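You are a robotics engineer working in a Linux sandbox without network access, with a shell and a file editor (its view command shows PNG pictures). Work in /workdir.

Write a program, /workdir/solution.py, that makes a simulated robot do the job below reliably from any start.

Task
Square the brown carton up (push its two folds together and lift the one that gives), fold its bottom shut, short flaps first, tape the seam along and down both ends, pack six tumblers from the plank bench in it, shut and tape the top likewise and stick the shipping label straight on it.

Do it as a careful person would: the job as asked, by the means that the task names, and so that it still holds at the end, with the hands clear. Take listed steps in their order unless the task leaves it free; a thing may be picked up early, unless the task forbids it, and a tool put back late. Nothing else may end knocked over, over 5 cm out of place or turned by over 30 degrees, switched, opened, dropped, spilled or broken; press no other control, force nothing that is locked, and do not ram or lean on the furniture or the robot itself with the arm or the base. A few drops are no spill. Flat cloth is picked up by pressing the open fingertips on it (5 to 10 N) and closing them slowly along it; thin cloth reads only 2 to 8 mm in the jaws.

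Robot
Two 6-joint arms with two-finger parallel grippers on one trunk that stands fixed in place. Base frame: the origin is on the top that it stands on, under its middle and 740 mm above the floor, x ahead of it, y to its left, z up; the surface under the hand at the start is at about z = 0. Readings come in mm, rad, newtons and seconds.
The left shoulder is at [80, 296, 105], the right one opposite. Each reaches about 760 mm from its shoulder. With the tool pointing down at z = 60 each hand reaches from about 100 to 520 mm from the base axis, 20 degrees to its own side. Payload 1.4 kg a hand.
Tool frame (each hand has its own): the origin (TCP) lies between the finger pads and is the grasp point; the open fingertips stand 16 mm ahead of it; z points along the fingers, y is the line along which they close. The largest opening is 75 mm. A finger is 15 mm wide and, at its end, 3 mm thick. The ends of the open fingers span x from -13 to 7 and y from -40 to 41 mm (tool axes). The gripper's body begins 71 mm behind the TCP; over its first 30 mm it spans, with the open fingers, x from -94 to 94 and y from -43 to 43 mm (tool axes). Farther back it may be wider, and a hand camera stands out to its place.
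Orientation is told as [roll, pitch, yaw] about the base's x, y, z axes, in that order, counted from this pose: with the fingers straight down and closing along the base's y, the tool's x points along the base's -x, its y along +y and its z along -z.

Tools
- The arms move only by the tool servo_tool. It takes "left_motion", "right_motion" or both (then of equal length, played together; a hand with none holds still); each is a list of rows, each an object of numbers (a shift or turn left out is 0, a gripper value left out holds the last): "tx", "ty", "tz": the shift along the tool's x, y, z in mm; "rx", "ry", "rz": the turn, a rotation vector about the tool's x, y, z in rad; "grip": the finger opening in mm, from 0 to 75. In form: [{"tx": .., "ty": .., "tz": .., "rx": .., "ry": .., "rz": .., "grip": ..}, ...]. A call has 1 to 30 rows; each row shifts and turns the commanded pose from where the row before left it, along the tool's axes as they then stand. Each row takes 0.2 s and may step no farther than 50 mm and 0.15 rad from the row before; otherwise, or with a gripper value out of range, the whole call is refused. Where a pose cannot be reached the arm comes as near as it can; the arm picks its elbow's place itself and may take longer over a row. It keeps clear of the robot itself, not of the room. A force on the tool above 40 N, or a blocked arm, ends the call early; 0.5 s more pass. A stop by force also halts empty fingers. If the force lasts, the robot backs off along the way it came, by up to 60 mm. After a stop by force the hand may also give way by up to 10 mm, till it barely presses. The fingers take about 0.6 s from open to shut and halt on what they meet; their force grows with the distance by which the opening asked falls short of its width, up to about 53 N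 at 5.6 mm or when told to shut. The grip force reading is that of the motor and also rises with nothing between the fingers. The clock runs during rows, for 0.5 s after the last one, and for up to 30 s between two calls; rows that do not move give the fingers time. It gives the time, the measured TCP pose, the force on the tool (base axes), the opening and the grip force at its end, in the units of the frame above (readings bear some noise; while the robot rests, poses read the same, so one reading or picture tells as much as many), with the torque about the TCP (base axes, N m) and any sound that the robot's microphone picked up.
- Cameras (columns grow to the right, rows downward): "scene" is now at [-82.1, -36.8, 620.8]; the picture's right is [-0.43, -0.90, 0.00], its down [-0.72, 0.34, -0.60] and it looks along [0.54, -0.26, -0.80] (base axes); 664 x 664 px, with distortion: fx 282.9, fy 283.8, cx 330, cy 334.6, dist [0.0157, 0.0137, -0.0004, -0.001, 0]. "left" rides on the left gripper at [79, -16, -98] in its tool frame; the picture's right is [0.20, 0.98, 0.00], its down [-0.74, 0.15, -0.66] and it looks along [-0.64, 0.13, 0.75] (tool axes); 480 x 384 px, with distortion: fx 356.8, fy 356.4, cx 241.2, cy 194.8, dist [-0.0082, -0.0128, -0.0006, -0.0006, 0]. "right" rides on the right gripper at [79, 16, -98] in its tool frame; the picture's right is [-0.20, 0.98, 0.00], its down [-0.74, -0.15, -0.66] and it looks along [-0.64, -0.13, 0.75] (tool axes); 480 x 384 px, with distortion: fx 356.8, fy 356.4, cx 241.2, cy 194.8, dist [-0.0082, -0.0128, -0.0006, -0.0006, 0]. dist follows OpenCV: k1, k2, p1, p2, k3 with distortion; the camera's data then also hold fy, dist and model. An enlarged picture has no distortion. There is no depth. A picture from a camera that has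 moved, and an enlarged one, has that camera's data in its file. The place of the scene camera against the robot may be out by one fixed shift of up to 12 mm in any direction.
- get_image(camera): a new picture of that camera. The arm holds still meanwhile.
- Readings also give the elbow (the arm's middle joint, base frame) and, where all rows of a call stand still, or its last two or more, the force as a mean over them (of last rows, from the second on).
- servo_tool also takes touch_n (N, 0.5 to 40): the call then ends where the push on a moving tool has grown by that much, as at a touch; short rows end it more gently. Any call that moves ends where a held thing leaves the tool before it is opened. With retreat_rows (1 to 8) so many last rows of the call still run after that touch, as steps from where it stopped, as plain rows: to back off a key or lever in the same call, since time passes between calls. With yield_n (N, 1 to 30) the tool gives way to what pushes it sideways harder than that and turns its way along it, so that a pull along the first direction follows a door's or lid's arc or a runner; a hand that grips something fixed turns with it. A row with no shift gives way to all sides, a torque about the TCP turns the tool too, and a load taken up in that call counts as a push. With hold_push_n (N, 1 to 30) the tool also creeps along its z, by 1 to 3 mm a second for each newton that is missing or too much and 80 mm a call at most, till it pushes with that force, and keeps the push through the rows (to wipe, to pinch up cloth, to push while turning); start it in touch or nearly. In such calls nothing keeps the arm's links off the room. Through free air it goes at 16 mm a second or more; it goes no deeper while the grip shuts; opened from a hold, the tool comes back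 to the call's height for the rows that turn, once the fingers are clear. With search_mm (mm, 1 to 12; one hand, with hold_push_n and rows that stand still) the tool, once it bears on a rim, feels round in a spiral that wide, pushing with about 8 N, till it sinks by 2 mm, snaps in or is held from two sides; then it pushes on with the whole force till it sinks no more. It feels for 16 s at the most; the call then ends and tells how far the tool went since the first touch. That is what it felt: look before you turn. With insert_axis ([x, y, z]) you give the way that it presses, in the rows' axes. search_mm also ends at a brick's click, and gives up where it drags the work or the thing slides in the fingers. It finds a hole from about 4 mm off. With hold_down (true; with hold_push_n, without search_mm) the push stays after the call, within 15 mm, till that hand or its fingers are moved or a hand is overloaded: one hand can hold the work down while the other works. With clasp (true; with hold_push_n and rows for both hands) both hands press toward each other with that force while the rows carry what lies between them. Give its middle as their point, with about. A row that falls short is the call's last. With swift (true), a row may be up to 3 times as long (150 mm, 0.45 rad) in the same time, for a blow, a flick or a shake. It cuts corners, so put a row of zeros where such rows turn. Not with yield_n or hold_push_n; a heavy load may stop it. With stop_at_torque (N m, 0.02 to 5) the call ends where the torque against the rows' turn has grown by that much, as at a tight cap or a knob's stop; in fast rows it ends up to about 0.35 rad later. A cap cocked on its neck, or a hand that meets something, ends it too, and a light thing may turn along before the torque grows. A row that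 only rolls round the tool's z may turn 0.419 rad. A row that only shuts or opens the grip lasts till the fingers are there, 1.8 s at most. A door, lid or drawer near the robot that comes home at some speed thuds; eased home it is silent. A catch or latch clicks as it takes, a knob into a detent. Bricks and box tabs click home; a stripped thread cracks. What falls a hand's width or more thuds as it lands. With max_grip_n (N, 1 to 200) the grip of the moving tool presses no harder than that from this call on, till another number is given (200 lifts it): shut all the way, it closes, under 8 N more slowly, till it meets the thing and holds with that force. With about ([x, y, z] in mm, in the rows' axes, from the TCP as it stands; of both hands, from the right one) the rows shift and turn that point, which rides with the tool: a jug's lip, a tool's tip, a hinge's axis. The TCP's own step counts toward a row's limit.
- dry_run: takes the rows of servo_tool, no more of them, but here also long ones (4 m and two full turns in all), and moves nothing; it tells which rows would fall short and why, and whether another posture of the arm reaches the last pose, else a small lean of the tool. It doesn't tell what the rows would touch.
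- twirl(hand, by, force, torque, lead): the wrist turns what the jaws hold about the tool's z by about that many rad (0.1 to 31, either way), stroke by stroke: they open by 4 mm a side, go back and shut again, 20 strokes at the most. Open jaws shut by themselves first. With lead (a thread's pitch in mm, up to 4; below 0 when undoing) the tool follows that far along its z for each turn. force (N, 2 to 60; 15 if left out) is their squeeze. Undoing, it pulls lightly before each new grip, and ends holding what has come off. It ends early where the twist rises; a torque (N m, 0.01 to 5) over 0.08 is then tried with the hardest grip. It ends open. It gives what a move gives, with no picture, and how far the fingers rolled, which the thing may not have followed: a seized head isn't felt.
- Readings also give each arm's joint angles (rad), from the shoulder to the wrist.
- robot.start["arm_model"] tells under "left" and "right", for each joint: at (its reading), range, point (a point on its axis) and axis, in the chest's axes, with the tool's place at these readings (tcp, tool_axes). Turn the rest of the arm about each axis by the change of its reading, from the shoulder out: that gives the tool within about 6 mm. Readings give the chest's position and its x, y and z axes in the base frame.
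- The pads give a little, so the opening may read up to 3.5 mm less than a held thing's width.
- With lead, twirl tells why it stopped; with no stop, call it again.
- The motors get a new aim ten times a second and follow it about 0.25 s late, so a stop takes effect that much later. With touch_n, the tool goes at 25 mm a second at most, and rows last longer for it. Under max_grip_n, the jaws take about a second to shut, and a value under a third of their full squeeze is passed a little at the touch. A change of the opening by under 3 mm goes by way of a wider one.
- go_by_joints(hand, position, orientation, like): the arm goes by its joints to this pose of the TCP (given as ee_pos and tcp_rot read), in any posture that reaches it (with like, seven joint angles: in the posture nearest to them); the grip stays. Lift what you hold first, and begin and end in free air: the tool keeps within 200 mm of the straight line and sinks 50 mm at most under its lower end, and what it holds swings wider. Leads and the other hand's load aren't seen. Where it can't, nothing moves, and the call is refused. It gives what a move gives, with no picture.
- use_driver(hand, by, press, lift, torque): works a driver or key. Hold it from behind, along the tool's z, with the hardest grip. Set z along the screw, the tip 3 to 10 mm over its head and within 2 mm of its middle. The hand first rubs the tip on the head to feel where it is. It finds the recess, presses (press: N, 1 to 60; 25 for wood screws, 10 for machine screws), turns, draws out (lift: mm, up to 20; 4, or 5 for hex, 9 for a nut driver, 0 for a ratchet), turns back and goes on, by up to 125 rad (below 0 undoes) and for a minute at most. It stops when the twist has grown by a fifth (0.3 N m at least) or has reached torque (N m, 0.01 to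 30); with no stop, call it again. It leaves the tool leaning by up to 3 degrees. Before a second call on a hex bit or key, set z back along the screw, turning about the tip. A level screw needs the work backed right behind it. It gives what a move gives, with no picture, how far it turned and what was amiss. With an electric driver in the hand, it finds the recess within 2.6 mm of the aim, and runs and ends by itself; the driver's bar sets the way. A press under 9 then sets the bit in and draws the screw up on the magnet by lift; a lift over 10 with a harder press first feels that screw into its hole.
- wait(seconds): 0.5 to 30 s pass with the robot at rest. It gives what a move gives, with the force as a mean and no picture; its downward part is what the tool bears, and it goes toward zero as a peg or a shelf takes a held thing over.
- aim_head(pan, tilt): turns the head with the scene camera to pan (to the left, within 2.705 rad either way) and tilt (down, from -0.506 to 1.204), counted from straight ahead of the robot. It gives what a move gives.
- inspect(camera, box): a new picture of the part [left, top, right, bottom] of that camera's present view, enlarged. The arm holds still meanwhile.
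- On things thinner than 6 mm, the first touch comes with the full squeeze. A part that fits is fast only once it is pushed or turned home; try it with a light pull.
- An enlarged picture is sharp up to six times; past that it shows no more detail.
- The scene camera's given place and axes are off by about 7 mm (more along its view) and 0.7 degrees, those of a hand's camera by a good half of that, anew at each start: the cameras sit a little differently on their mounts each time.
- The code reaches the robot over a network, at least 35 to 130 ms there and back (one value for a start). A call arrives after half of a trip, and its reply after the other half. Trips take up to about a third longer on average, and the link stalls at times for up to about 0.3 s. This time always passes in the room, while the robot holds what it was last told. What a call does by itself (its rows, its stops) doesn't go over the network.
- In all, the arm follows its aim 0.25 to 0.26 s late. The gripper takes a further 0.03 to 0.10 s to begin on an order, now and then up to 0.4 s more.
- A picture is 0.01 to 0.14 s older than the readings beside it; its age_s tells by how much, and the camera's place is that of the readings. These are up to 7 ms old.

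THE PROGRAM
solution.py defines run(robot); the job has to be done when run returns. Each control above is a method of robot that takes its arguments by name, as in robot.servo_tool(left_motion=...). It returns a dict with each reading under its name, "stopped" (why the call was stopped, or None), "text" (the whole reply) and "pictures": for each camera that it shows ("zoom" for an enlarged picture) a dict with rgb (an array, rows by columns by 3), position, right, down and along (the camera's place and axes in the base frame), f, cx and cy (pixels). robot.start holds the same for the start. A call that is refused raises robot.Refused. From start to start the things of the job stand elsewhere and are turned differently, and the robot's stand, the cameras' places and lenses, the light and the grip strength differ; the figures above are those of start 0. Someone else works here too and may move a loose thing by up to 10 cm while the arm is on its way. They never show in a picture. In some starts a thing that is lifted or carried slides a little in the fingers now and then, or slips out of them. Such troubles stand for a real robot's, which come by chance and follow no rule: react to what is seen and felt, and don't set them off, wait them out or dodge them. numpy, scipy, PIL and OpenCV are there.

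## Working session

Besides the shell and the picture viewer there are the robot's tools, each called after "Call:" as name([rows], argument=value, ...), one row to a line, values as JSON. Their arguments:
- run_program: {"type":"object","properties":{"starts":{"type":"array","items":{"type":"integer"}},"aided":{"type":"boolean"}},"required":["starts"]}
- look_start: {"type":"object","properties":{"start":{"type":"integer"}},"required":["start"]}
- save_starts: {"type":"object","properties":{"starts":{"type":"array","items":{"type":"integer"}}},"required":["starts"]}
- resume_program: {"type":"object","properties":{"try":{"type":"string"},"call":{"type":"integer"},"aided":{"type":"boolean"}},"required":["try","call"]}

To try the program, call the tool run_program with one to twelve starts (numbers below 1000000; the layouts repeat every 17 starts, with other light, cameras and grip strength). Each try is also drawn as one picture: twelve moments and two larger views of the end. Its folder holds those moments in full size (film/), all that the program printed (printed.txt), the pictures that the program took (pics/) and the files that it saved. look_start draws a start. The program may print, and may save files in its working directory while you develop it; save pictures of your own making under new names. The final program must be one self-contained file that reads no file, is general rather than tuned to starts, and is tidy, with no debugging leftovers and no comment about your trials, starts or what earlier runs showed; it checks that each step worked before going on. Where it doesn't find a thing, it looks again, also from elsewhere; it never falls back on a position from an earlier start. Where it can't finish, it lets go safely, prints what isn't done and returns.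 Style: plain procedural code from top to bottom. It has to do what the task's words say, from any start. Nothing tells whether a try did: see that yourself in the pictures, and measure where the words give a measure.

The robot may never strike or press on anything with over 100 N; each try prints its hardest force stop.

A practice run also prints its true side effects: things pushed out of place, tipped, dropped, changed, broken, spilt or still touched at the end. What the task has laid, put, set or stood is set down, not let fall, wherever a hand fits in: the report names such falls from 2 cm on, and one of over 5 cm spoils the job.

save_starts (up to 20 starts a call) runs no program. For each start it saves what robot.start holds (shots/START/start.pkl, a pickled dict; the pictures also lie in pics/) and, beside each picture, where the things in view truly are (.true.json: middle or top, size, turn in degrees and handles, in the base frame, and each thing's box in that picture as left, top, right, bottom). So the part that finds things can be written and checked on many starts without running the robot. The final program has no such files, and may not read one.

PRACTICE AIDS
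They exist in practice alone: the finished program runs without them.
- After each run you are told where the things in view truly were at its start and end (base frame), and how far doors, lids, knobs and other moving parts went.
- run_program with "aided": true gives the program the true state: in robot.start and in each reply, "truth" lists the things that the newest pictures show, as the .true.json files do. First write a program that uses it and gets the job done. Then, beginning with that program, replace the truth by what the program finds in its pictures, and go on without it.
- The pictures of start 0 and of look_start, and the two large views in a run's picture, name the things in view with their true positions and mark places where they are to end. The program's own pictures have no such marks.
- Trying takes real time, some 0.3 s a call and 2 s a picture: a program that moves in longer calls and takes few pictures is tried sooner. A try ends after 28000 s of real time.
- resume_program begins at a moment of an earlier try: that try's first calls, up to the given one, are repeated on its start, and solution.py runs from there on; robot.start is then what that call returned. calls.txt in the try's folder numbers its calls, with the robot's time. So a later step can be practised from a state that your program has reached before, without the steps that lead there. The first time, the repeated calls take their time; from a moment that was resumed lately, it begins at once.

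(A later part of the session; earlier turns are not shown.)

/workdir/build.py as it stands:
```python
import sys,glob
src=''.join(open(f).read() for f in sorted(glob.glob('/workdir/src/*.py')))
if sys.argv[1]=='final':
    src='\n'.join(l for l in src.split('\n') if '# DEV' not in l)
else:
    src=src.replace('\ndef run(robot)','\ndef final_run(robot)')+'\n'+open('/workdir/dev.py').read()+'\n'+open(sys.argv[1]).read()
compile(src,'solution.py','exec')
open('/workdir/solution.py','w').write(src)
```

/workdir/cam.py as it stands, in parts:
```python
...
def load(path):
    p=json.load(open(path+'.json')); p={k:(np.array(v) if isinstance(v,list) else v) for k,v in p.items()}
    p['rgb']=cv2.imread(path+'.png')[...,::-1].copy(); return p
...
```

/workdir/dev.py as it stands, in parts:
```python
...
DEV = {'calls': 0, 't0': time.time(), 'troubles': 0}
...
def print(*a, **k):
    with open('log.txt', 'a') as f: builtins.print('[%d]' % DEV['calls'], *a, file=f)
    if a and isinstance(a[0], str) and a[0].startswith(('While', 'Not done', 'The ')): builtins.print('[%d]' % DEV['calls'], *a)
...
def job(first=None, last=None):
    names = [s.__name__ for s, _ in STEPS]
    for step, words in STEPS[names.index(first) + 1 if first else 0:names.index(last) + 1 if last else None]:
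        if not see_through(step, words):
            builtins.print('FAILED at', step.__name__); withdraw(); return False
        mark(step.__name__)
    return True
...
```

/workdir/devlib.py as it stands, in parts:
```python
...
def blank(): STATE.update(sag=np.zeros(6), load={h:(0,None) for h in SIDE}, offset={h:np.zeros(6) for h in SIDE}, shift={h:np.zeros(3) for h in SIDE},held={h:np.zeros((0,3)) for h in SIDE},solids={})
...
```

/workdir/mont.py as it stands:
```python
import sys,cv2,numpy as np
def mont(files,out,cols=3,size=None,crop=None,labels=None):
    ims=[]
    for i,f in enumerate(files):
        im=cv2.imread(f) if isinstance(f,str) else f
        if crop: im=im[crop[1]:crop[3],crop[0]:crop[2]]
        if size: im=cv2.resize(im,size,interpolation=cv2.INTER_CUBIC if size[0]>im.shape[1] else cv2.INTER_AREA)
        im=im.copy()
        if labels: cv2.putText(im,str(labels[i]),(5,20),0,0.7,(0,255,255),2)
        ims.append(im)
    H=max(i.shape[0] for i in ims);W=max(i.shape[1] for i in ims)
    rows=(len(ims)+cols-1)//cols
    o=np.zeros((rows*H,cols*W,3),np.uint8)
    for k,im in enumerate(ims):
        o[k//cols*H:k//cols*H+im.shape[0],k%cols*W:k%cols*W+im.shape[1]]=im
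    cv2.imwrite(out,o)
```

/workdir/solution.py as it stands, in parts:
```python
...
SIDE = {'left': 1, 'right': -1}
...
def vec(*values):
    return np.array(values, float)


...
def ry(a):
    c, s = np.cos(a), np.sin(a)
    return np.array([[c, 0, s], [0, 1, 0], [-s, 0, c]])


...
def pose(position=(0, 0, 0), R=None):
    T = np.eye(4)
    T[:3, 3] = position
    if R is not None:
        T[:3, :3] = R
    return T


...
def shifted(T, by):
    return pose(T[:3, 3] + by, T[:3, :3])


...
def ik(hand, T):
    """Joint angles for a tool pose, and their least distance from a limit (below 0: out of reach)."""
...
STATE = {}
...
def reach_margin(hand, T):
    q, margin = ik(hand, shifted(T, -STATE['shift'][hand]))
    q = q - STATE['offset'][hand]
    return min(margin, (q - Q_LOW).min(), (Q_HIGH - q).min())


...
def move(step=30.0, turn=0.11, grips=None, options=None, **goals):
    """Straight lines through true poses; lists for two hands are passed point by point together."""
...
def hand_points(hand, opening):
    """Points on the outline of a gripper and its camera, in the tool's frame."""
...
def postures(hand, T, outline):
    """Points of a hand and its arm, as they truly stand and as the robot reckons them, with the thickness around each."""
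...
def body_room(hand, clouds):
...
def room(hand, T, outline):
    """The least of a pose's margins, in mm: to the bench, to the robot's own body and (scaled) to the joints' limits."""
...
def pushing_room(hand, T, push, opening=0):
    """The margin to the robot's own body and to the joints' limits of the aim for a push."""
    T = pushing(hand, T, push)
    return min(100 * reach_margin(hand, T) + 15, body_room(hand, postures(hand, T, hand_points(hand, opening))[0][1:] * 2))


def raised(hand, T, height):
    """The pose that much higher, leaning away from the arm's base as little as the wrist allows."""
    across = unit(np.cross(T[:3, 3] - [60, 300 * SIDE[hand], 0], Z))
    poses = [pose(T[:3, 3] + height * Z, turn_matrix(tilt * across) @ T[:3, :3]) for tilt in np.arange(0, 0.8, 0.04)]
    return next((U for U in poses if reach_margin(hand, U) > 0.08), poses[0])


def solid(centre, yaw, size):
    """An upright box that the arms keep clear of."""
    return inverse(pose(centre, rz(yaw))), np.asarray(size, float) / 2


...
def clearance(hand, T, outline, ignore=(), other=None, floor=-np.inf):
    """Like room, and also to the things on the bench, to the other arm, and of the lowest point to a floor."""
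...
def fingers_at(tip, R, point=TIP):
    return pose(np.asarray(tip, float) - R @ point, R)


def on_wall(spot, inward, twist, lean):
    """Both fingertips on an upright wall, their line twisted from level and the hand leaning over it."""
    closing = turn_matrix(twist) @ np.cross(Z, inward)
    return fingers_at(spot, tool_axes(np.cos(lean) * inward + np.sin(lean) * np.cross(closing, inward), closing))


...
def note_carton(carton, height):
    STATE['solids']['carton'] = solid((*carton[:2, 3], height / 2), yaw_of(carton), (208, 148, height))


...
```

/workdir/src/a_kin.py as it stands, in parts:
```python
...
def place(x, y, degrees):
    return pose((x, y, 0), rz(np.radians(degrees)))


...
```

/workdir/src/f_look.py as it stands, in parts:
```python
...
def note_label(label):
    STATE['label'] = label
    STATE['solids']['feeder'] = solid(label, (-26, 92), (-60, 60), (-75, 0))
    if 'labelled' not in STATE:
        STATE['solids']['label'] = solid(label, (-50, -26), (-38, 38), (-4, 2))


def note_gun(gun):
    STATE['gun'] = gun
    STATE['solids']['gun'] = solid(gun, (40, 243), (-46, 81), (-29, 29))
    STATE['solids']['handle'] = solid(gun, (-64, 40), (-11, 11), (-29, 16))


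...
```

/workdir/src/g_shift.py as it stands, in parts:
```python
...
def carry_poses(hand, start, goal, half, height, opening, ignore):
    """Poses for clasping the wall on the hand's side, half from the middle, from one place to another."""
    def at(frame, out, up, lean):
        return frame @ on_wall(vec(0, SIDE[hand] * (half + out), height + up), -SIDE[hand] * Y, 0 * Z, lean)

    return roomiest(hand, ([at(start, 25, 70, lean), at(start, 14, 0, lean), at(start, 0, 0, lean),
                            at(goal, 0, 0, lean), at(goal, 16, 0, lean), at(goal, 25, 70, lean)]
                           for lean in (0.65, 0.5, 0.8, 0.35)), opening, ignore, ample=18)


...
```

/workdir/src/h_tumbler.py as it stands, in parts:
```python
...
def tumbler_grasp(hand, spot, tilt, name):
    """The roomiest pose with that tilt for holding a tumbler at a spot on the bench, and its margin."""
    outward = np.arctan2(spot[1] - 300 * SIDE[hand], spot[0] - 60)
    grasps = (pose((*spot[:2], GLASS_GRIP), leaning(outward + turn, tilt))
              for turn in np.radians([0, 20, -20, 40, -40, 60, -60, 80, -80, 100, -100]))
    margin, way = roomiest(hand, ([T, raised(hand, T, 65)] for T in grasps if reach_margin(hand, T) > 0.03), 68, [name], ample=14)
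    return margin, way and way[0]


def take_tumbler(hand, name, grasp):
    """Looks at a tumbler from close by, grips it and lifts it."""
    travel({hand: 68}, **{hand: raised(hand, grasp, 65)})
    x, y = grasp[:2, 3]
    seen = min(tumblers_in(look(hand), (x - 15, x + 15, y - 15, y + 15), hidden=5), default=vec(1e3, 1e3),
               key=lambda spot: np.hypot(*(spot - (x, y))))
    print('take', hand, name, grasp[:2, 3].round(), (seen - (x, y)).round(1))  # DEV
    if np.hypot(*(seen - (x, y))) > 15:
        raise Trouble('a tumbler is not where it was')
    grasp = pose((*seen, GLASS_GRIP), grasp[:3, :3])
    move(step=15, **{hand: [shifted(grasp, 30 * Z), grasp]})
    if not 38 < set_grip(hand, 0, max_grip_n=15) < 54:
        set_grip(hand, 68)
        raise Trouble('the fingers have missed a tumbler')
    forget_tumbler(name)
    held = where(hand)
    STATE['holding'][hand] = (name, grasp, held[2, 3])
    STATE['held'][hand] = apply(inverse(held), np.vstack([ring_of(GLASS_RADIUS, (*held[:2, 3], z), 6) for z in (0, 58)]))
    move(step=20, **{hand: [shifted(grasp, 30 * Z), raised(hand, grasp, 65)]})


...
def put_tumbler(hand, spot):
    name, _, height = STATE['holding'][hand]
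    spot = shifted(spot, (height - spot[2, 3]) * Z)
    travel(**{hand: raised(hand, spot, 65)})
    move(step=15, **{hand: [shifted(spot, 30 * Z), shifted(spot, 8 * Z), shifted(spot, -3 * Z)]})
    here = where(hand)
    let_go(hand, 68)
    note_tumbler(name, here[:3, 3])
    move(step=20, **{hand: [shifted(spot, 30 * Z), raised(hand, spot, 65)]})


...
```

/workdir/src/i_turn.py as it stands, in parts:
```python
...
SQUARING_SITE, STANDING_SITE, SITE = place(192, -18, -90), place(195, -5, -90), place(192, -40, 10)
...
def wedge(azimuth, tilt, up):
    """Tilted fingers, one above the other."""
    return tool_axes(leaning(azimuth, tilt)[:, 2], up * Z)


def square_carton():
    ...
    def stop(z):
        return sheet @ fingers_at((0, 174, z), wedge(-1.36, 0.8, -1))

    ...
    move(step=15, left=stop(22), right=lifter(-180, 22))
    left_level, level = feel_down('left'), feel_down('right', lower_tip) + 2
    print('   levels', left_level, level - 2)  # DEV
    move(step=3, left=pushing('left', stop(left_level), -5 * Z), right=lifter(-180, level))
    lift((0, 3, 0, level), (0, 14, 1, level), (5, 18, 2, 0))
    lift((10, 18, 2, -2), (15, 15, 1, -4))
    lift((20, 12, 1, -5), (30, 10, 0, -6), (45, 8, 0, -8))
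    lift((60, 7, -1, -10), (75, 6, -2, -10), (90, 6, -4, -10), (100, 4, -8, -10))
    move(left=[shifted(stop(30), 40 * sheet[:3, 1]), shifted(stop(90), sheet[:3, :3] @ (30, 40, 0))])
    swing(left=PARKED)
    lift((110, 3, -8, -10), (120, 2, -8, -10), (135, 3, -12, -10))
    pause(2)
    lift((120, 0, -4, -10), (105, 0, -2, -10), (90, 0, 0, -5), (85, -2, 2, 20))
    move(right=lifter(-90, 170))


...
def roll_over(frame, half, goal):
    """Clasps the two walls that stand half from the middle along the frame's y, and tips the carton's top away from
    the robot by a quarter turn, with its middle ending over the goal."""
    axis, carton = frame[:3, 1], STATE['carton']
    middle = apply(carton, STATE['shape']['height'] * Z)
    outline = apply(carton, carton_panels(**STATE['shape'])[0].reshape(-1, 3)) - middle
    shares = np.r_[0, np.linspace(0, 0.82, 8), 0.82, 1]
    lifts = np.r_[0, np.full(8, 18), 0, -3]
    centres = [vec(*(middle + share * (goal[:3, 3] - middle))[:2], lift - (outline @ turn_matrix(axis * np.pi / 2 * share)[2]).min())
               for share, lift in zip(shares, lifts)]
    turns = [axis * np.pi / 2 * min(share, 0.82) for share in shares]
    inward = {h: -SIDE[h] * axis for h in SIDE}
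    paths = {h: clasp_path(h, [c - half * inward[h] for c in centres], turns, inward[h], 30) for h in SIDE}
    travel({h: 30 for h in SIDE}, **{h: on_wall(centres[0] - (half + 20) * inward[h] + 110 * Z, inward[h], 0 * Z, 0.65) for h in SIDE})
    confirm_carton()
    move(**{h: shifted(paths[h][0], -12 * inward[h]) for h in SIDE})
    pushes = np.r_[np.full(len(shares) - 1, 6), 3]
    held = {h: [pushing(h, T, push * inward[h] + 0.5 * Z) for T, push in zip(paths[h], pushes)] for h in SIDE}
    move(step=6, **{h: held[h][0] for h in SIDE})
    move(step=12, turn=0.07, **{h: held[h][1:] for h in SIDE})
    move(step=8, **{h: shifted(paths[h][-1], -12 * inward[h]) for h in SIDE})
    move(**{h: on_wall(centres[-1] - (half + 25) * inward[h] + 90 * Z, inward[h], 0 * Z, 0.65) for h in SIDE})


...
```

```bash
cd /workdir; python3 - <<'EOF'
s=open('src/h_tumbler.py').read()
s=s.replace("([T, raised(hand, T, 65)] for T in grasps if reach_margin(hand, T) > 0.03), 68","([T, raised(hand, T, 65)] for T in grasps if reach_margin(hand, shifted(T, 12 * Z)) > 0.05), 68")
s=s.replace("move(step=15, **{hand: [shifted(grasp, 30 * Z), grasp]})","move(step=15, **{hand: [raised(hand, grasp, 30), grasp]})")
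s=s.replace("[shifted(grasp, 30 * Z), raised(hand, grasp, 65)]","[raised(hand, grasp, 30), raised(hand, grasp, 65)]")
s=s.replace("[shifted(spot, 30 * Z), shifted(spot, 8 * Z), shifted(spot, -3 * Z)]","[raised(hand, spot, 30), raised(hand, spot, 8), shifted(spot, -3 * Z)]")
s=s.replace("[shifted(spot, 30 * Z), raised(hand, spot, 65)]","[raised(hand, spot, 30), raised(hand, spot, 65)]")
open('src/h_tumbler.py','w').write(s)
s=open('src/i_turn.py').read()
s=s.replace("**{h: on_wall(centres[0] - (half + 20) * inward[h] + 110 * Z, inward[h], 0 * Z, 0.65) for h in SIDE})","**{h: beside(h, centres[0]) for h in SIDE})")
s=s.replace("move(**{h: on_wall(centres[-1] - (half + 25) * inward[h] + 90 * Z, inward[h], 0 * Z, 0.65) for h in SIDE})","move(**{h: beside(h, centres[-1]) for h in SIDE})")
s=s.replace("""    axis, carton = frame[:3, 1], STATE['carton']
""","""    def beside(hand, centre):
        return raised(hand, on_wall(centre - (half + 25) * inward[hand], inward[hand], 0 * Z, 0.6), 70)

    axis, carton = frame[:3, 1], STATE['carton']
""")
open('src/i_turn.py','w').write(s)
EOF
cat > t.py <<'EOF'
from devlib import *
blank(); STATE.update(tumblers={})
L=pickle.load(open('layouts.pkl','rb'))[6]
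S=STATE
S['solids']['leaflet']=solid(L['leaflet']@pose(R=ry(np.pi/6)),(0,170),(-210,210),(0,306)); note_label(L['label']); note_carton(L['flat'],FLAT); note_gun(L['gun'])
for sh in ((0,0,0),(40,-10,0)):
  fr=shifted(L['label'],sh)@pose((41,0,-75))
  for h in SIDE:
    for lean in (.35,.5,.65,.8,1.0):
        T=fr@on_wall(vec(0,SIDE[h]*74,35),-SIDE[h]*Y,0*Z,lean); q,m=ik(h,T)
        print(h,lean,q.round(2),round(m,2),round(clearance(h,T,hand_points(h,60),['feeder','label'])))
sheet=SQUARING_SITE@place(0,0,90)
for z,dx,dy in ((60,0,0),(22,0,0),(0,0,0),(30,0,40),(90,30,40),(30,0,20),(90,30,20),(90,50,20)):
    T=sheet@fingers_at((dx,174+dy,z),wedge(-1.36,0.8,-1)); print(z,dx,dy,room('left',T,hand_points('left',0)).round(), body_room('left',postures('left',T,hand_points('left',0))[0]).round())
T=sheet@fingers_at((0,174,0),wedge(-1.36,0.8,-1)); print(pushing_room('left',T,-5*Z))
EOF
python3 t.py; awk '/^def experiment/{p=1} p' runs/020_start2/solution.py | head -50
```

```text
left 0.35 [ 0.63  0.2   2.49 -0.72  1.1  -0.19] 0.57 -23
left 0.5 [ 0.66  0.16  2.35 -0.39  1.16 -0.24] 0.7 1
left 0.65 [ 0.68  0.18  2.2  -0.1   1.22 -0.28] 0.86 26
left 0.8 [ 0.71  0.23  2.02  0.16  1.28 -0.31] 1.03 51
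left 1.0 [ 0.75  0.35  1.76  0.49  1.37 -0.33] 1.05 75
right 0.35 [ 0.02  1.03  0.98  1.97  0.54 -2.49] -0.44 -74
right 0.5 [ 0.05  0.89  1.11  1.75  0.62 -2.27] -0.21 -51
right 0.65 [ 0.1   0.78  1.21  1.57  0.72 -2.1 ] -0.04 -34
right 0.8 [ 0.15  0.69  1.28  1.44  0.84 -1.96] 0.1 25
right 1.0 [ 0.23  0.6   1.36  1.32  1.01 -1.81] 0.22 37
left 0.35 [ 0.58  0.31  2.32 -0.66  1.06 -0.21] 0.73 -23
left 0.5 [ 0.61  0.29  2.19 -0.34  1.12 -0.27] 0.87 1
left 0.65 [ 0.64  0.31  2.03 -0.05  1.18 -0.32] 1.03 26
left 0.8 [ 0.67  0.36  1.84  0.22  1.25 -0.35] 1.21 51
left 1.0 [ 0.7   0.49  1.57  0.56  1.34 -0.37] 0.98 75
right 0.35 [-0.01  1.41  0.24  2.36  0.56 -2.52] -0.82 -112
right 0.5 [ 0.03  1.16  0.59  2.02  0.64 -2.31] -0.48 -78
right 0.65 [ 0.07  1.    0.8   1.78  0.73 -2.14] -0.25 -55
right 0.8 [ 0.12  0.89  0.94  1.62  0.85 -2.  ] -0.08 -38
right 1.0 [ 0.19  0.77  1.06  1.46  1.02 -1.86] 0.08 20
60 0 0 4.0 4.0
22 0 0 -7.0 -7.0
0 0 0 -7.0 -7.0
30 0 40 -40.0 -40.0
90 30 40 3.0 3.0
30 0 20 -24.0 -24.0
90 30 20 16.0 16.0
90 50 20 28.0 28.0
-9.7727042399858
def experiment():
    restore('009_start2','dragged')
    RL=wedge(rad(-78),0.8,-1); RR=wedge(rad(90),0.35,1); F=(3,-25,16)
    x=192
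    goto({'left':0,'right':50},left=tipped((x,156,60),RL),right=at((x,-198,60),RR,F))
    move(left=tipped((x,156,20),RL),right=at((x,-198,20),RR,F),step=15)
    zl=feel('left',-35*Z)[2]; zr=feel('right',-35*Z,y=-25)[2]
    move(left=pushing('left',tipped((x,156,zl),RL),(0,0,-5)),right=at((x,-198,zr+2),RR,F),step=3)
    arc=lambda a,fy,fz,dz=0: pushing('right',at(vec(x,-48-140*np.cos(rad(a)),140*np.sin(rad(a))+dz),RR,F),(0,fy,fz),F)
    def go(*ap,step=8):
        move(right=[arc(*p) for p in ap],step=step); snap(); show('right')
    go((0,3,0,zr+2),(0,14,1,zr+2),(5,18,2))
    go((10,18,2,-2),(15,15,1,-4))
    go((20,12,1,-5),(30,10,0,-6),(45,8,0,-8))
    go((60,7,-1,-10),(75,6,-2,-10),(90,6,-4,-10),(100,4,-8,-10))
    move(left=shifted(aim('left'),vec(0,40,30))); move(left=shifted(aim('left'),vec(30,0,60))); swing(left=PARKED); snap()
    go((110,3,-8,-10),(120,2,-8,-10),(135,3,-12,-10))
    go((120,0,-4,-10),(105,0,-2,-10),(90,0,0,-5),(85,-2,2,20))
    swing(right=PARKED); snap()
```

```bash
cd /workdir; python3 - <<'EOF'
s=open('src/i_turn.py').read()
s=s.replace("move(left=[shifted(stop(30), 40 * sheet[:3, 1]), shifted(stop(90), sheet[:3, :3] @ (30, 40, 0))])","move(left=[shifted(stop(30), sheet[:3, :3] @ (25, 25, 0)), shifted(stop(90), sheet[:3, :3] @ (50, 45, 0))])")
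open('src/i_turn.py','w').write(s)
s=open('src/g_shift.py').read()
s=s.replace("for lean in (0.65, 0.5, 0.8, 0.35))","for lean in (0.65, 0.5, 0.8, 0.35, 0.95, 1.1))")
open('src/g_shift.py','w').write(s)
EOF
cat > dd <<'EOF'
#!/bin/bash
# dry-run several layouts on both processors
cd /workdir; export OMP_NUM_THREADS=1 OPENBLAS_NUM_THREADS=1
echo "$@" | tr ' ' '\n' | xargs -P2 -I{} sh -c 'timeout 500 python3 dry.py {} $LAST > /tmp/dry_{}.txt 2>&1'
for n in "$@"; do echo "##### $n"; grep -v -E "${HIDE:-^xxx}" /tmp/dry_$n.txt | cut -c1-220; done
EOF
chmod +x dd; time ./dd 0 1 2 3
```

```text
##### 0
route 22.0 16
relocate right 0 [ 440. -360.]
relocate right 0 [400.  40.]
relocate left 0 [380. 140.]
relocate right 0 [ 500. -440.]
relocate left 0 [360. 240.]
== make_room cpu 3 sim 91 take_tumbler.r.label=7
route 22.0 16
drag 478 42 margin 18
   tight way left 4 [59, 4]
== square_up cpu 2 sim 62 square_carton.l.body=-9
carry 52 0 margin 18
clasp left 19 0.4 [37. 37. 30.]
clasp right 13 0.4 [37. 37. 30.]
== stand_bottom_up cpu 2 sim 25 
   tight way left 16 [-10, 59]
   tight way right 16 [-10, 59]
== fold_bottom_short_flaps cpu 0 sim 17 travel.l.carton=2 travel.r.carton=2
turn by flap 42.7 right
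   tight way right 4 [59, 4]
   tight way right 10 [4, 59]
== fold_bottom_long_flaps cpu 1 sim 31 travel.r.carton=4
gun goal [ 287.55 -621.42] 29.4
drag gun 1 18
palm 25
palm 25
== tape_bottom cpu 6 sim 135 
clasp left 34 0.3 [30. 37. 37.]
clasp right 18 0.7 [37. 37. 37.]
clasp left 31 0.3 [30. 37. 37.]
clasp right 26 0.5 [37. 37. 30.]
== turn_upright cpu 4 sim 37 
== pack cpu 6 sim 169 take_tumbler.r.gun=6
   tight way right 4 [59, 5]
== fold_top_short_flaps cpu 2 sim 44 
   tight way right 4 [7, 7]
long flap right 24.0
   tight way right -8 [7, 27]
long flap left 25
== fold_top cpu 6 sim 60 
palm 14.3
palm 25
== tape_top cpu 5 sim 110 
gun from home 313.2 15.0
drag gun 1 18
   tight way right 29 [-24, 59]
gun from home 0.0 0.0
== return_gun cpu 0 sim 23 
label plan 14 [192. -40.] 10 right 0.0 -1
   tight way right 16 [4, 59]
label [  0. -26.] -0.0 [100.  76.]
== stick_label cpu 2 sim 69 lay_label.r.feeder=-22
== return_feeder cpu 0 sim 0 
##### 1
route 22.0 5
relocate right 0 [ 380. -140.]
relocate left 0 [400. 220.]
relocate left 0 [300. 360.]
relocate left 0 [200. 360.]
relocate right 0 [ 360. -240.]
relocate right 0 [ 440. -280.]
== make_room cpu 2 sim 90 
route 22.0 5
drag 127 2 margin 18
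   tight way left 4 [59, 4]
== square_up cpu 1 sim 53 square_carton.l.body=-9
carry 52 0 margin 18
clasp left 19 0.4 [37. 37. 30.]
clasp right 13 0.4 [37. 37. 30.]
== stand_bottom_up cpu 2 sim 25 
   tight way left 16 [-10, 59]
   tight way right 16 [-10, 59]
== fold_bottom_short_flaps cpu 0 sim 17 travel.l.carton=2 travel.r.carton=2
turn by flap 42.7 right
   tight way right 4 [59, 4]
   tight way right 10 [4, 59]
== fold_bottom_long_flaps cpu 1 sim 31 travel.r.carton=4
palm 25
palm 25
== tape_bottom cpu 4 sim 114 
clasp left 34 0.3 [30. 37. 37.]
clasp right 18 0.7 [37. 37. 37.]
clasp left 31 0.3 [30. 37. 37.]
clasp right 26 0.5 [37. 37. 30.]
== turn_upright cpu 3 sim 37 
== pack cpu 4 sim 166 
   tight way right 4 [59, 5]
== fold_top_short_flaps cpu 3 sim 44 
   tight way right 4 [7, 7]
long flap right 24.0
   tight way right -8 [7, 27]
long flap left 25
== fold_top cpu 7 sim 60 
palm 14.3
palm 25
== tape_top cpu 5 sim 113 
gun from home 0.0 0.0
== return_gun cpu 0 sim 0 
label plan 14 [192. -40.] 10 left 25.0 -1
label [  0. -26.] 180.0 [100.  76.]
== stick_label cpu 2 sim 71 lay_label.l.feeder=-26
== return_feeder cpu 0 sim 0 
##### 2
berth 12.9 [40.  0.]
route 22.0 7
relocate left 0 [400. 200.]
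relocate left 0 [360. 300.]
relocate right 0 [ 380. -280.]
relocate left 0 [220. 360.]
relocate right 0 [ 380. -380.]
relocate right 0 [ 420. -460.]
slide feeder 12.9
== make_room cpu 4 sim 122 
route 22.0 7
drag 202 4 margin 18
   tight way left 4 [59, 4]
== square_up cpu 1 sim 54 square_carton.l.body=-9
carry 52 0 margin 18
clasp left 19 0.4 [37. 37. 30.]
clasp right 13 0.4 [37. 37. 30.]
== stand_bottom_up cpu 1 sim 25 
   tight way left 16 [-10, 59]
   tight way right 16 [-10, 59]
== fold_bottom_short_flaps cpu 0 sim 17 travel.l.carton=2 travel.r.carton=2
turn by flap 42.7 right
   tight way right 4 [59, 4]
   tight way right 10 [4, 59]
== fold_bottom_long_flaps cpu 1 sim 31 travel.r.carton=4
palm 25
palm 25
== tape_bottom cpu 6 sim 113 
clasp left 34 0.3 [30. 37. 37.]
clasp right 18 0.7 [37. 37. 37.]
clasp left 31 0.3 [30. 37. 37.]
clasp right 26 0.5 [37. 37. 30.]
== turn_upright cpu 3 sim 37 
== pack cpu 4 sim 167 
   tight way right 4 [59, 5]
== fold_top_short_flaps cpu 2 sim 44 
   tight way right 4 [7, 7]
long flap right 24.0
   tight way right -8 [7, 27]
long flap left 25
== fold_top cpu 7 sim 60 
palm 14.3
palm 25
== tape_top cpu 6 sim 112 
gun from home 0.0 0.0
== return_gun cpu 0 sim 0 
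label plan 14 [192. -40.] 10 right 50.0 1
label [  0. -26.] -0.0 [100.  76.]
== stick_label cpu 2 sim 67 lay_label.r.feeder=-33
slide feeder 14.9
== return_feeder cpu 0 sim 21 
##### 3
route 22.0 16
relocate right 0 [ 540. -320.]
relocate right 0 [400. -20.]
   tight way right 2 [6, 24]
relocate left 0.3 [380.  80.]
relocate left 0.3 [360. 180.]
relocate left 0 [460. 140.]
relocate right 0.3 [500. -60.]
== make_room cpu 5 sim 108 take_tumbler.r.label=-2
route 22.0 16
drag 443 45 margin 18
   tight way left 4 [59, 4]
== square_up cpu 3 sim 64 square_carton.l.body=-9
carry 52 0 margin 18
clasp left 19 0.4 [37. 37. 30.]
clasp right 13 0.4 [37. 37. 30.]
== stand_bottom_up cpu 2 sim 25 
   tight way left 16 [-10, 59]
   tight way right 16 [-10, 59]
== fold_bottom_short_flaps cpu 0 sim 17 travel.l.carton=2 travel.r.carton=2
turn by flap 42.7 right
   tight way right 4 [59, 4]
   tight way right 10 [4, 59]
== fold_bottom_long_flaps cpu 1 sim 31 travel.r.carton=4
gun goal [ 370.43 -559.3 ] 45.5
drag gun 1 18
palm 25
palm 25
== tape_bottom cpu 5 sim 128 
clasp left 34 0.3 [30. 37. 37.]
clasp right 18 0.7 [37. 37. 37.]
clasp left 31 0.3 [30. 37. 37.]
clasp right 26 0.5 [37. 37. 30.]
== turn_upright cpu 3 sim 37 roll_over.r.feeder=4 roll_over.r.label=-2
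relocate right 0.3 [380. -40.]
== pack cpu 4 sim 176 take_tumbler.r.leaflet=4
   tight way right 4 [59, 5]
== fold_top_short_flaps cpu 2 sim 44 
   tight way right 4 [7, 7]
long flap right 24.0
   tight way right -8 [7, 27]
long flap left 25
== fold_top cpu 8 sim 60 
palm 14.3
palm 25
== tape_top cpu 5 sim 109 
gun from home 169.7 0.0
drag gun 1 18
   tight way right 21 [4, 59]
gun from home 0.0 0.0
== return_gun cpu 0 sim 18 
label plan 14 [192. -40.] 10 right -50.0 1
label [ 0. 26.] 180.0 [100.  76.]
== stick_label cpu 2 sim 72 lay_label.r.feeder=-37
== return_feeder cpu 0 sim 0 
real	1m34.270s
user	2m57.850s
sys	0m0.877s
```

```bash
cd /workdir; cat > e.py <<'EOF'
def experiment(robot):
    DEV['halt']=1
    job()
EOF
python3 build.py e.py; HIDE='tight way|^clasp|^palm|^long flap|^carry 52|^turn by|^route' ./dd 4 6 7 9 10 12 | grep -v -E '^== (stand_bottom_up|fold_bottom|fold_top|return_feeder cpu 0)'
```

```text
##### 4
relocate right 0.7 [ 420. -140.]
relocate right 0 [400. -40.]
relocate right 0 [380.  60.]
relocate left 0 [360. 160.]
relocate right 0 [ 500. -100.]
relocate left 0 [460. 120.]
== make_room cpu 5 sim 107 take_tumbler.r.label=-1
drag 534 45 margin 18
== square_up cpu 1 sim 64 square_carton.l.body=-9
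gun goal [ 376.23 -542.44] 45.1
drag gun 1 18
== tape_bottom cpu 5 sim 134 
== turn_upright cpu 4 sim 37 
== pack cpu 4 sim 161 
== tape_top cpu 7 sim 109 
gun from home 276.6 0.0
drag gun 1 18
gun from home 0.0 0.0
== return_gun cpu 0 sim 23 
label plan 14 [192. -40.] 10 right -50.0 1
label [ 0. 26.] 180.0 [100.  76.]
== stick_label cpu 3 sim 70 lay_label.r.feeder=-33
##### 6
berth -48.3 [ 30. -50.]
TROUBLE make_room there is no place to slide the label feeder to ['make_room', 'feeder_berth']
{}
##### 7
relocate right 0 [ 480. -200.]
relocate right 0 [ 420. -120.]
relocate right 0 [400. -20.]
relocate left 0.3 [380.  80.]
relocate right 0.3 [ 520. -120.]
relocate left 0.5 [460. 120.]
== make_room cpu 4 sim 103 
drag 592 38 margin 18
== square_up cpu 1 sim 65 square_carton.l.body=-9
gun goal [ 357.6  -581.75] 45.6
drag gun 1 18
== tape_bottom cpu 8 sim 137 
== turn_upright cpu 4 sim 37 
relocate right 0.3 [380.  20.]
== pack cpu 4 sim 179 
== tape_top cpu 7 sim 109 
gun from home 361.2 0.0
drag gun 1 18
gun from home 0.0 0.0
== return_gun cpu 1 sim 26 
label plan 14 [192. -40.] 10 right -50.0 1
label [ 0. 26.] 180.0 [100.  76.]
== stick_label cpu 2 sim 71 lay_label.r.feeder=-33
##### 9
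berth 17.1 [90. 70.]
relocate left 0 [360. 340.]
relocate right 0 [ 360. -200.]
relocate left 0 [280. 400.]
relocate left 0 [200. 440.]
relocate right 0 [ 400. -280.]
relocate right 0 [ 420. -380.]
slide feeder 17.1
== make_room cpu 6 sim 127 
drag 144 1 margin 18
== square_up cpu 1 sim 53 square_carton.l.body=-9
== tape_bottom cpu 6 sim 114 
== turn_upright cpu 5 sim 37 
== pack cpu 6 sim 168 
== tape_top cpu 6 sim 112 
gun from home 0.0 0.0
== return_gun cpu 0 sim 0 
label plan 14 [192. -40.] 10 left -50.0 1
label [  0. -26.] -0.0 [100.  76.]
== stick_label cpu 2 sim 67 lay_label.l.feeder=-33
slide feeder 17.3
== return_feeder cpu 1 sim 23 
##### 10
berth 18 [ 80. -10.]
relocate left 0 [380. 140.]
relocate left 0 [460. 100.]
relocate left 0 [360. 240.]
relocate left 0 [460. 200.]
relocate right 0.3 [ 420. -400.]
relocate right 0.3 [520. -60.]
slide feeder 18
== make_room cpu 5 sim 120 
drag 196 8 margin 18
== square_up cpu 1 sim 54 square_carton.l.body=-9
== tape_bottom cpu 6 sim 115 
== turn_upright cpu 5 sim 37 roll_over.r.feeder=0 roll_over.r.label=2
relocate left 0.3 [420. -40.]
relocate right 0.3 [420. -40.]
== pack cpu 7 sim 192 
== tape_top cpu 7 sim 114 
gun from home 0.0 0.0
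== return_gun cpu 0 sim 0 
label plan 14 [192. -40.] 10 right 50.0 1
label [  0. -26.] -0.0 [100.  76.]
== stick_label cpu 2 sim 67 lay_label.r.feeder=-33
carry 80 0 margin 2
slide feeder 12.8
== return_feeder cpu 2 sim 39 carry.l.body=7
##### 12
relocate right 0 [400. -80.]
relocate right 0 [400.  20.]
relocate right 0.5 [440. 100.]
relocate left 0.5 [360. 160.]
== make_room cpu 3 sim 67 
drag 525 64 margin 18
== square_up cpu 2 sim 64 square_carton.l.body=-9
gun goal [ 345.96 -577.07] 32.6
drag gun 1 18
== tape_bottom cpu 9 sim 137 
== turn_upright cpu 5 sim 37 
== pack cpu 6 sim 162 
== tape_top cpu 6 sim 111 
gun from home 342.1 0.0
drag gun 1 18
gun from home 0.0 0.0
== return_gun cpu 1 sim 24 
label plan 14 [192. -40.] 10 right -50.0 1
label [ 0. 26.] 180.0 [100.  76.]
== stick_label cpu 2 sim 69 lay_label.r.feeder=-33
```

Call:
run_program(starts=[2,4,9,0], aided=true)

```text
start 2: the program ran to its end; ended at 230 s after 124 calls; force stops 0; side effects: order label feed is still touched; picture: runs/060_start2/film.png
truly, at the start (base frame, mm): tumbler middle [269.0, 6.0, 29.0], turned -106.0 degrees; brown carton inside top [144.0, -153.0, 74.0], turned -86.0 degrees; tumbler middle [337.0, 95.0, 29.0], turned -98.0 degrees; tumbler middle [184.0, 84.0, 29.0], turned -82.0 degrees; tumbler middle [309.0, 208.0, 29.0], turned -109.0 degrees; tumbler middle [212.0, 179.0, 29.0], turned -66.0 degrees; tumbler middle [186.0, 9.0, 29.0], turned -96.0 degrees; shipping label middle [384.0, -43.0, 75.0], turned -92.0 degrees; brown carton back top flap middle [275.0, -283.0, 11.0], turned to 0.0 degrees (shut 90.0, open 0.0); carton leaflet middle [591.0, -367.0, 133.0], turned -81.0 degrees; brown carton back wall middle [194.0, -289.0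, 11.0], turned to 178.0 degrees (shut 90.0, open 0.0); brown carton front top flap middle [264.0, -143.0, 2.0], turned to 0.0 degrees (shut 90.0, open 0.0); brown carton left top flap middle [258.0, -114.0, 8.0], turned to 0.0 degrees (shut 90.0, open 0.0); label feeder middle [417.0, -45.0, 38.0], turned -92.0 degrees; red tape gun middle [173.0, -487.0, 29.0], turned 15.0 degrees; brown carton left wall middle [181.0, -120.0, 8.0], turned to 2.0 degrees (shut 90.0, open 0.0)
truly, at the end (base frame, mm): brown carton middle [183.0, -150.0, 2.0], turned -86.0 degrees; tumbler middle [404.0, 196.0, 29.0], turned -78.0 degrees; brown carton inside top [144.0, -153.0, 74.0], turned -86.0 degrees; tumbler middle [364.0, 295.0, 29.0], turned -89.0 degrees; tumbler middle [383.0, -280.0, 29.0], turned -158.0 degrees; tumbler middle [200.0, 357.0, 29.0], turned 16.0 degrees; tumbler middle [386.0, -379.0, 29.0], turned 163.0 degrees; tumbler middle [425.0, -460.0, 29.0], turned -179.0 degrees; shipping label middle [384.0, -43.0, 75.0], turned -92.0 degrees; label feeder middle [417.0, -45.0, 38.0], turned -92.0 degrees; brown carton front top flap middle [264.0, -143.0, 2.0], turned to 0.0 degrees (shut 90.0, open 0.0); brown carton left top flap middle [258.0, -114.0, 8.0], turned to 0.0 degrees (shut 90.0, open 0.0); brown carton back top flap middle [275.0, -283.0, 11.0], turned to 0.0 degrees (shut 90.0, open 0.0); brown carton left wall middle [181.0, -120.0, 8.0], turned to 2.0 degrees (shut 90.0, open 0.0); brown carton back wall middle [194.0, -289.0, 11.0], turned to 178.0 degrees (shut 90.0, open 0.0); carton leaflet middle [591.0, -367.0, 133.0], turned -81.0 degrees
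truly, parts that move: brown carton back top flap turns from 90 (shut) to 0 (open) degrees: 0 at the start, 0 to 0 on the way, 0 at the end; brown carton back wall turns from 90 (shut) to 0 (open) degrees: 178 at the start, 178 to 178 on the way, 178 at the end; brown carton front top flap turns from 90 (shut) to 0 (open) degrees: 0 at the start, 0 to 0 on the way, 0 at the end; brown carton left top flap turns from 90 (shut) to 0 (open) degrees: 0 at the start, 0 to 0 on the way, 0 at the end; brown carton left wall turns from 90 (shut) to 0 (open) degrees: 2 at the start, 2 to 2 on the way, 2 at the end; brown carton left bottom flap turns from 90 (shut) to 0 (open) degrees: 0 at the start, 0 to 0 on the way, 0 at the end; brown carton front bottom flap turns from 90 (shut) to 0 (open) degrees: 0 at the start, 0 to 0 on the way, 0 at the end; brown carton back bottom flap turns from 90 (shut) to 0 (open) degrees: 0 at the start, 0 to 0 on the way, 0 at the end
[122] While making room: a move ended early: stopped in row 15 (left hand): the arm was blocked (hand on something outside); the commanded pose is now the measured one
halted
calls 124 clock 230 real 336

start 4: the program ran to its end; ended at 171 s after 97 calls; force stops 0; side effects: none; picture: runs/060_start4/film.png
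truly, at the start (base frame, mm): tumbler middle [239.0, -89.0, 29.0], turned -45.0 degrees; tumbler middle [400.0, -301.0, 29.0], turned 38.0 degrees; tumbler middle [239.0, -204.0, 29.0], turned -45.0 degrees; tumbler middle [354.0, -204.0, 29.0], turned -45.0 degrees; tumbler middle [296.0, -146.0, 29.0], turned -45.0 degrees; tumbler middle [182.0, -146.0, 29.0], turned -45.0 degrees; shipping label middle [469.0, -267.0, 75.0], turned -45.0 degrees; label feeder middle [492.0, -243.0, 38.0], turned -45.0 degrees; brown carton left top flap middle [376.0, -387.0, 8.0], turned to 0.0 degrees (shut 90.0, open 0.0); brown carton front top flap middle [400.0, -406.0, 2.0], turned to 0.0 degrees (shut 90.0, open 0.0); brown carton left wall middle [322.0, -442.0, 8.0], turned to 2.0 degrees (shut 90.0, open 0.0); brown carton back top flap middle [499.0, -505.0, 11.0], turned to 0.0 degrees (shut 90.0, open 0.0); brown carton left bottom flap middle [267.0, -497.0, 8.0], turned to 0.0 degrees (shut 90.0, open 0.0); brown carton front bottom flap middle [285.0, -521.0, 2.0], turned to 0.0 degrees (shut 90.0, open 0.0); brown carton back wall middle [442.0, -562.0, 11.0], turned to 178.0 degrees (shut 90.0, open 0.0); brown carton back bottom flap middle [384.0, -620.0, 11.0], turned to 0.0 degrees (shut 90.0, open 0.0)
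truly, at the end (base frame, mm): brown carton middle [343.0, -463.0, 2.0], turned -45.0 degrees; tumbler middle [424.0, -140.0, 29.0], turned 3.0 degrees; brown carton inside top [315.0, -491.0, 74.0], turned -45.0 degrees; tumbler middle [405.0, -38.0, 29.0], turned -26.0 degrees; tumbler middle [380.0, 61.0, 29.0], turned 90.0 degrees; tumbler middle [239.0, -204.0, 29.0], turned -45.0 degrees; tumbler middle [182.0, -146.0, 29.0], turned -45.0 degrees; shipping label middle [469.0, -267.0, 75.0], turned -45.0 degrees; tumbler middle [184.0, -72.0, 29.0], turned -45.0 degrees; label feeder middle [492.0, -243.0, 38.0], turned -45.0 degrees; brown carton left top flap middle [376.0, -387.0, 8.0], turned to 0.0 degrees (shut 90.0, open 0.0); brown carton front top flap middle [400.0, -406.0, 2.0], turned to 0.0 degrees (shut 90.0, open 0.0); brown carton left wall middle [322.0, -442.0, 8.0], turned to 2.0 degrees (shut 90.0, open 0.0); brown carton left bottom flap middle [267.0, -497.0, 8.0], turned to 0.0 degrees (shut 90.0, open 0.0); brown carton front bottom flap middle [285.0, -521.0, 2.0], turned to 0.0 degrees (shut 90.0, open 0.0)
truly, parts that move: brown carton left top flap turns from 90 (shut) to 0 (open) degrees: 0 at the start, 0 to 0 on the way, 0 at the end; brown carton front top flap turns from 90 (shut) to 0 (open) degrees: 0 at the start, 0 to 0 on the way, 0 at the end; brown carton left wall turns from 90 (shut) to 0 (open) degrees: 2 at the start, 2 to 2 on the way, 2 at the end; brown carton back top flap turns from 90 (shut) to 0 (open) degrees: 0 at the start, 0 to 0 on the way, 0 at the end; brown carton left bottom flap turns from 90 (shut) to 0 (open) degrees: 0 at the start, 0 to 0 on the way, 0 at the end; brown carton front bottom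 flap turns from 90 (shut) to 0 (open) degrees: 0 at the start, 0 to 0 on the way, 0 at the end; brown carton back wall turns from 90 (shut) to 0 (open) degrees: 178 at the start, 178 to 178 on the way, 178 at the end; brown carton back bottom flap turns from 90 (shut) to 0 (open) degrees: 0 at the start, 0 to 0 on the way, 0 at the end
[95] While making room: a tumbler is not where it was
halted
calls 97 clock 170 real 281

start 9: the program ran to its end; ended at 132 s after 86 calls; force stops 0; side effects: none; picture: runs/060_start9/film.png
truly, at the start (base frame, mm): tumbler middle [189.0, 83.0, 29.0], turned -100.0 degrees; brown carton inside top [94.0, -78.0, 74.0], turned -91.0 degrees; tumbler middle [343.0, -130.0, 29.0], turned -110.0 degrees; tumbler middle [199.0, 161.0, 29.0], turned -60.0 degrees; tumbler middle [369.0, 267.0, 29.0], turned -89.0 degrees; tumbler middle [278.0, 168.0, 29.0], turned -63.0 degrees; tumbler middle [208.0, 301.0, 29.0], turned -79.0 degrees; shipping label middle [312.0, 22.0, 75.0], turned -81.0 degrees; carton leaflet middle [588.0, -196.0, 133.0], turned -88.0 degrees; brown carton back top flap middle [213.0, -220.0, 11.0], turned to 0.0 degrees (shut 90.0, open 0.0); red tape gun middle [194.0, -430.0, 29.0], turned 0.0 degrees; label feeder middle [344.0, 26.0, 38.0], turned -81.0 degrees; brown carton back wall middle [132.0, -219.0, 11.0], turned to 178.0 degrees (shut 90.0, open 0.0); brown carton front top flap middle [215.0, -80.0, 2.0], turned to 0.0 degrees (shut 90.0, open 0.0); brown carton left top flap middle [212.0, -50.0, 8.0], turned to 0.0 degrees (shut 90.0, open 0.0); brown carton back bottom flap middle [51.0, -218.0, 11.0], turned to 0.0 degrees (shut 90.0, open 0.0)
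truly, at the end (base frame, mm): brown carton middle [134.0, -79.0, 2.0], turned -91.0 degrees; tumbler middle [189.0, 83.0, 29.0], turned -100.0 degrees; brown carton inside top [94.0, -78.0, 74.0], turned -91.0 degrees; tumbler middle [343.0, -130.0, 29.0], turned -110.0 degrees; tumbler middle [199.0, 161.0, 29.0], turned -60.0 degrees; tumbler middle [369.0, 267.0, 29.0], turned -89.0 degrees; tumbler middle [278.0, 168.0, 29.0], turned -63.0 degrees; tumbler middle [208.0, 301.0, 29.0], turned -79.0 degrees; shipping label middle [312.0, 22.0, 75.0], turned -81.0 degrees
truly, parts that move: brown carton back top flap turns from 90 (shut) to 0 (open) degrees: 0 at the start, 0 to 0 on the way, 0 at the end; brown carton back wall turns from 90 (shut) to 0 (open) degrees: 178 at the start, 178 to 178 on the way, 178 at the end; brown carton front top flap turns from 90 (shut) to 0 (open) degrees: 0 at the start, 0 to 0 on the way, 0 at the end; brown carton left top flap turns from 90 (shut) to 0 (open) degrees: 0 at the start, 0 to 0 on the way, 0 at the end; brown carton back bottom flap turns from 90 (shut) to 0 (open) degrees: 0 at the start, 0 to 0 on the way, 0 at the end; brown carton left wall turns from 90 (shut) to 0 (open) degrees: 2 at the start, 2 to 2 on the way, 2 at the end; brown carton left bottom flap turns from 90 (shut) to 0 (open) degrees: 0 at the start, 0 to 0 on the way, 0 at the end; brown carton front bottom flap turns from 90 (shut) to 0 (open) degrees: 0 at the start, 0 to 0 on the way, 0 at the end
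[84] While finding the things: tape gun not found
halted
calls 86 clock 126 real 228

start 0: the program ran to its end; ended at 131 s after 71 calls; force stops 0; side effects: none; picture: runs/060_start0/film.png
truly, at the start (base frame, mm): tumbler middle [315.0, -142.0, 29.0], turned -34.0 degrees; brown carton inside top [215.0, -459.0, 74.0], turned -48.0 degrees; tumbler middle [351.0, -256.0, 29.0], turned -64.0 degrees; tumbler middle [171.0, -127.0, 29.0], turned -77.0 degrees; tumbler middle [250.0, -197.0, 29.0], turned -54.0 degrees; tumbler middle [475.0, -276.0, 29.0], turned -133.0 degrees; tumbler middle [272.0, -50.0, 29.0], turned -69.0 degrees; shipping label middle [414.0, -134.0, 75.0], turned -40.0 degrees; brown carton front top flap middle [306.0, -379.0, 2.0], turned to 0.0 degrees (shut 90.0, open 0.0); brown carton left top flap middle [283.0, -359.0, 8.0], turned to 0.0 degrees (shut 90.0, open 0.0); label feeder middle [436.0, -109.0, 38.0], turned -40.0 degrees; brown carton back top flap middle [399.0, -483.0, 11.0], turned to 0.0 degrees (shut 90.0, open 0.0); brown carton left wall middle [225.0, -410.0, 8.0], turned to 2.0 degrees (shut 90.0, open 0.0); brown carton back wall middle [338.0, -537.0, 11.0], turned to 178.0 degrees (shut 90.0, open 0.0); brown carton left bottom flap middle [167.0, -462.0, 8.0], turned to 0.0 degrees (shut 90.0, open 0.0); brown carton front bottom flap middle [184.0, -487.0, 2.0], turned to 0.0 degrees (shut 90.0, open 0.0)
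truly, at the end (base frame, mm): brown carton middle [245.0, -433.0, 2.0], turned -48.0 degrees; tumbler middle [315.0, -142.0, 29.0], turned -34.0 degrees; tumbler middle [404.0, -243.0, 29.0], turned -69.0 degrees; tumbler middle [171.0, -127.0, 29.0], turned -77.0 degrees; tumbler middle [250.0, -197.0, 29.0], turned -54.0 degrees; tumbler middle [475.0, -276.0, 29.0], turned -133.0 degrees; tumbler middle [272.0, -50.0, 29.0], turned -69.0 degrees; shipping label middle [414.0, -134.0, 75.0], turned -40.0 degrees; brown carton left top flap middle [283.0, -359.0, 8.0], turned to 0.0 degrees (shut 90.0, open 0.0); brown carton front top flap middle [306.0, -379.0, 2.0], turned to 0.0 degrees (shut 90.0, open 0.0); label feeder middle [436.0, -109.0, 38.0], turned -40.0 degrees; brown carton left wall middle [225.0, -410.0, 8.0], turned to 2.0 degrees (shut 90.0, open 0.0); brown carton back top flap middle [399.0, -483.0, 11.0], turned to 0.0 degrees (shut 90.0, open 0.0); brown carton left bottom flap middle [167.0, -462.0, 8.0], turned to 0.0 degrees (shut 90.0, open 0.0); brown carton back wall middle [338.0, -537.0, 11.0], turned to 178.0 degrees (shut 90.0, open 0.0); brown carton front bottom flap middle [184.0, -487.0, 2.0], turned to 0.0 degrees (shut 90.0, open 0.0)
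truly, parts that move: brown carton front top flap turns from 90 (shut) to 0 (open) degrees: 0 at the start, 0 to 0 on the way, 0 at the end; brown carton left top flap turns from 90 (shut) to 0 (open) degrees: 0 at the start, 0 to 0 on the way, 0 at the end; brown carton back top flap turns from 90 (shut) to 0 (open) degrees: 0 at the start, 0 to 0 on the way, 0 at the end; brown carton left wall turns from 90 (shut) to 0 (open) degrees: 2 at the start, 2 to 2 on the way, 2 at the end; brown carton back wall turns from 90 (shut) to 0 (open) degrees: 178 at the start, 178 to 178 on the way, 178 at the end; brown carton left bottom flap turns from 90 (shut) to 0 (open) degrees: 0 at the start, 0 to 0 on the way, 0 at the end; brown carton front bottom flap turns from 90 (shut) to 0 (open) degrees: 0 at the start, 0 to 0 on the way, 0 at the end; brown carton back bottom flap turns from 90 (shut) to 0 (open) degrees: 0 at the start, 0 to 0 on the way, 0 at the end
[69] While making room: a tumbler is not where it was
halted
calls 71 clock 130 real 224
```

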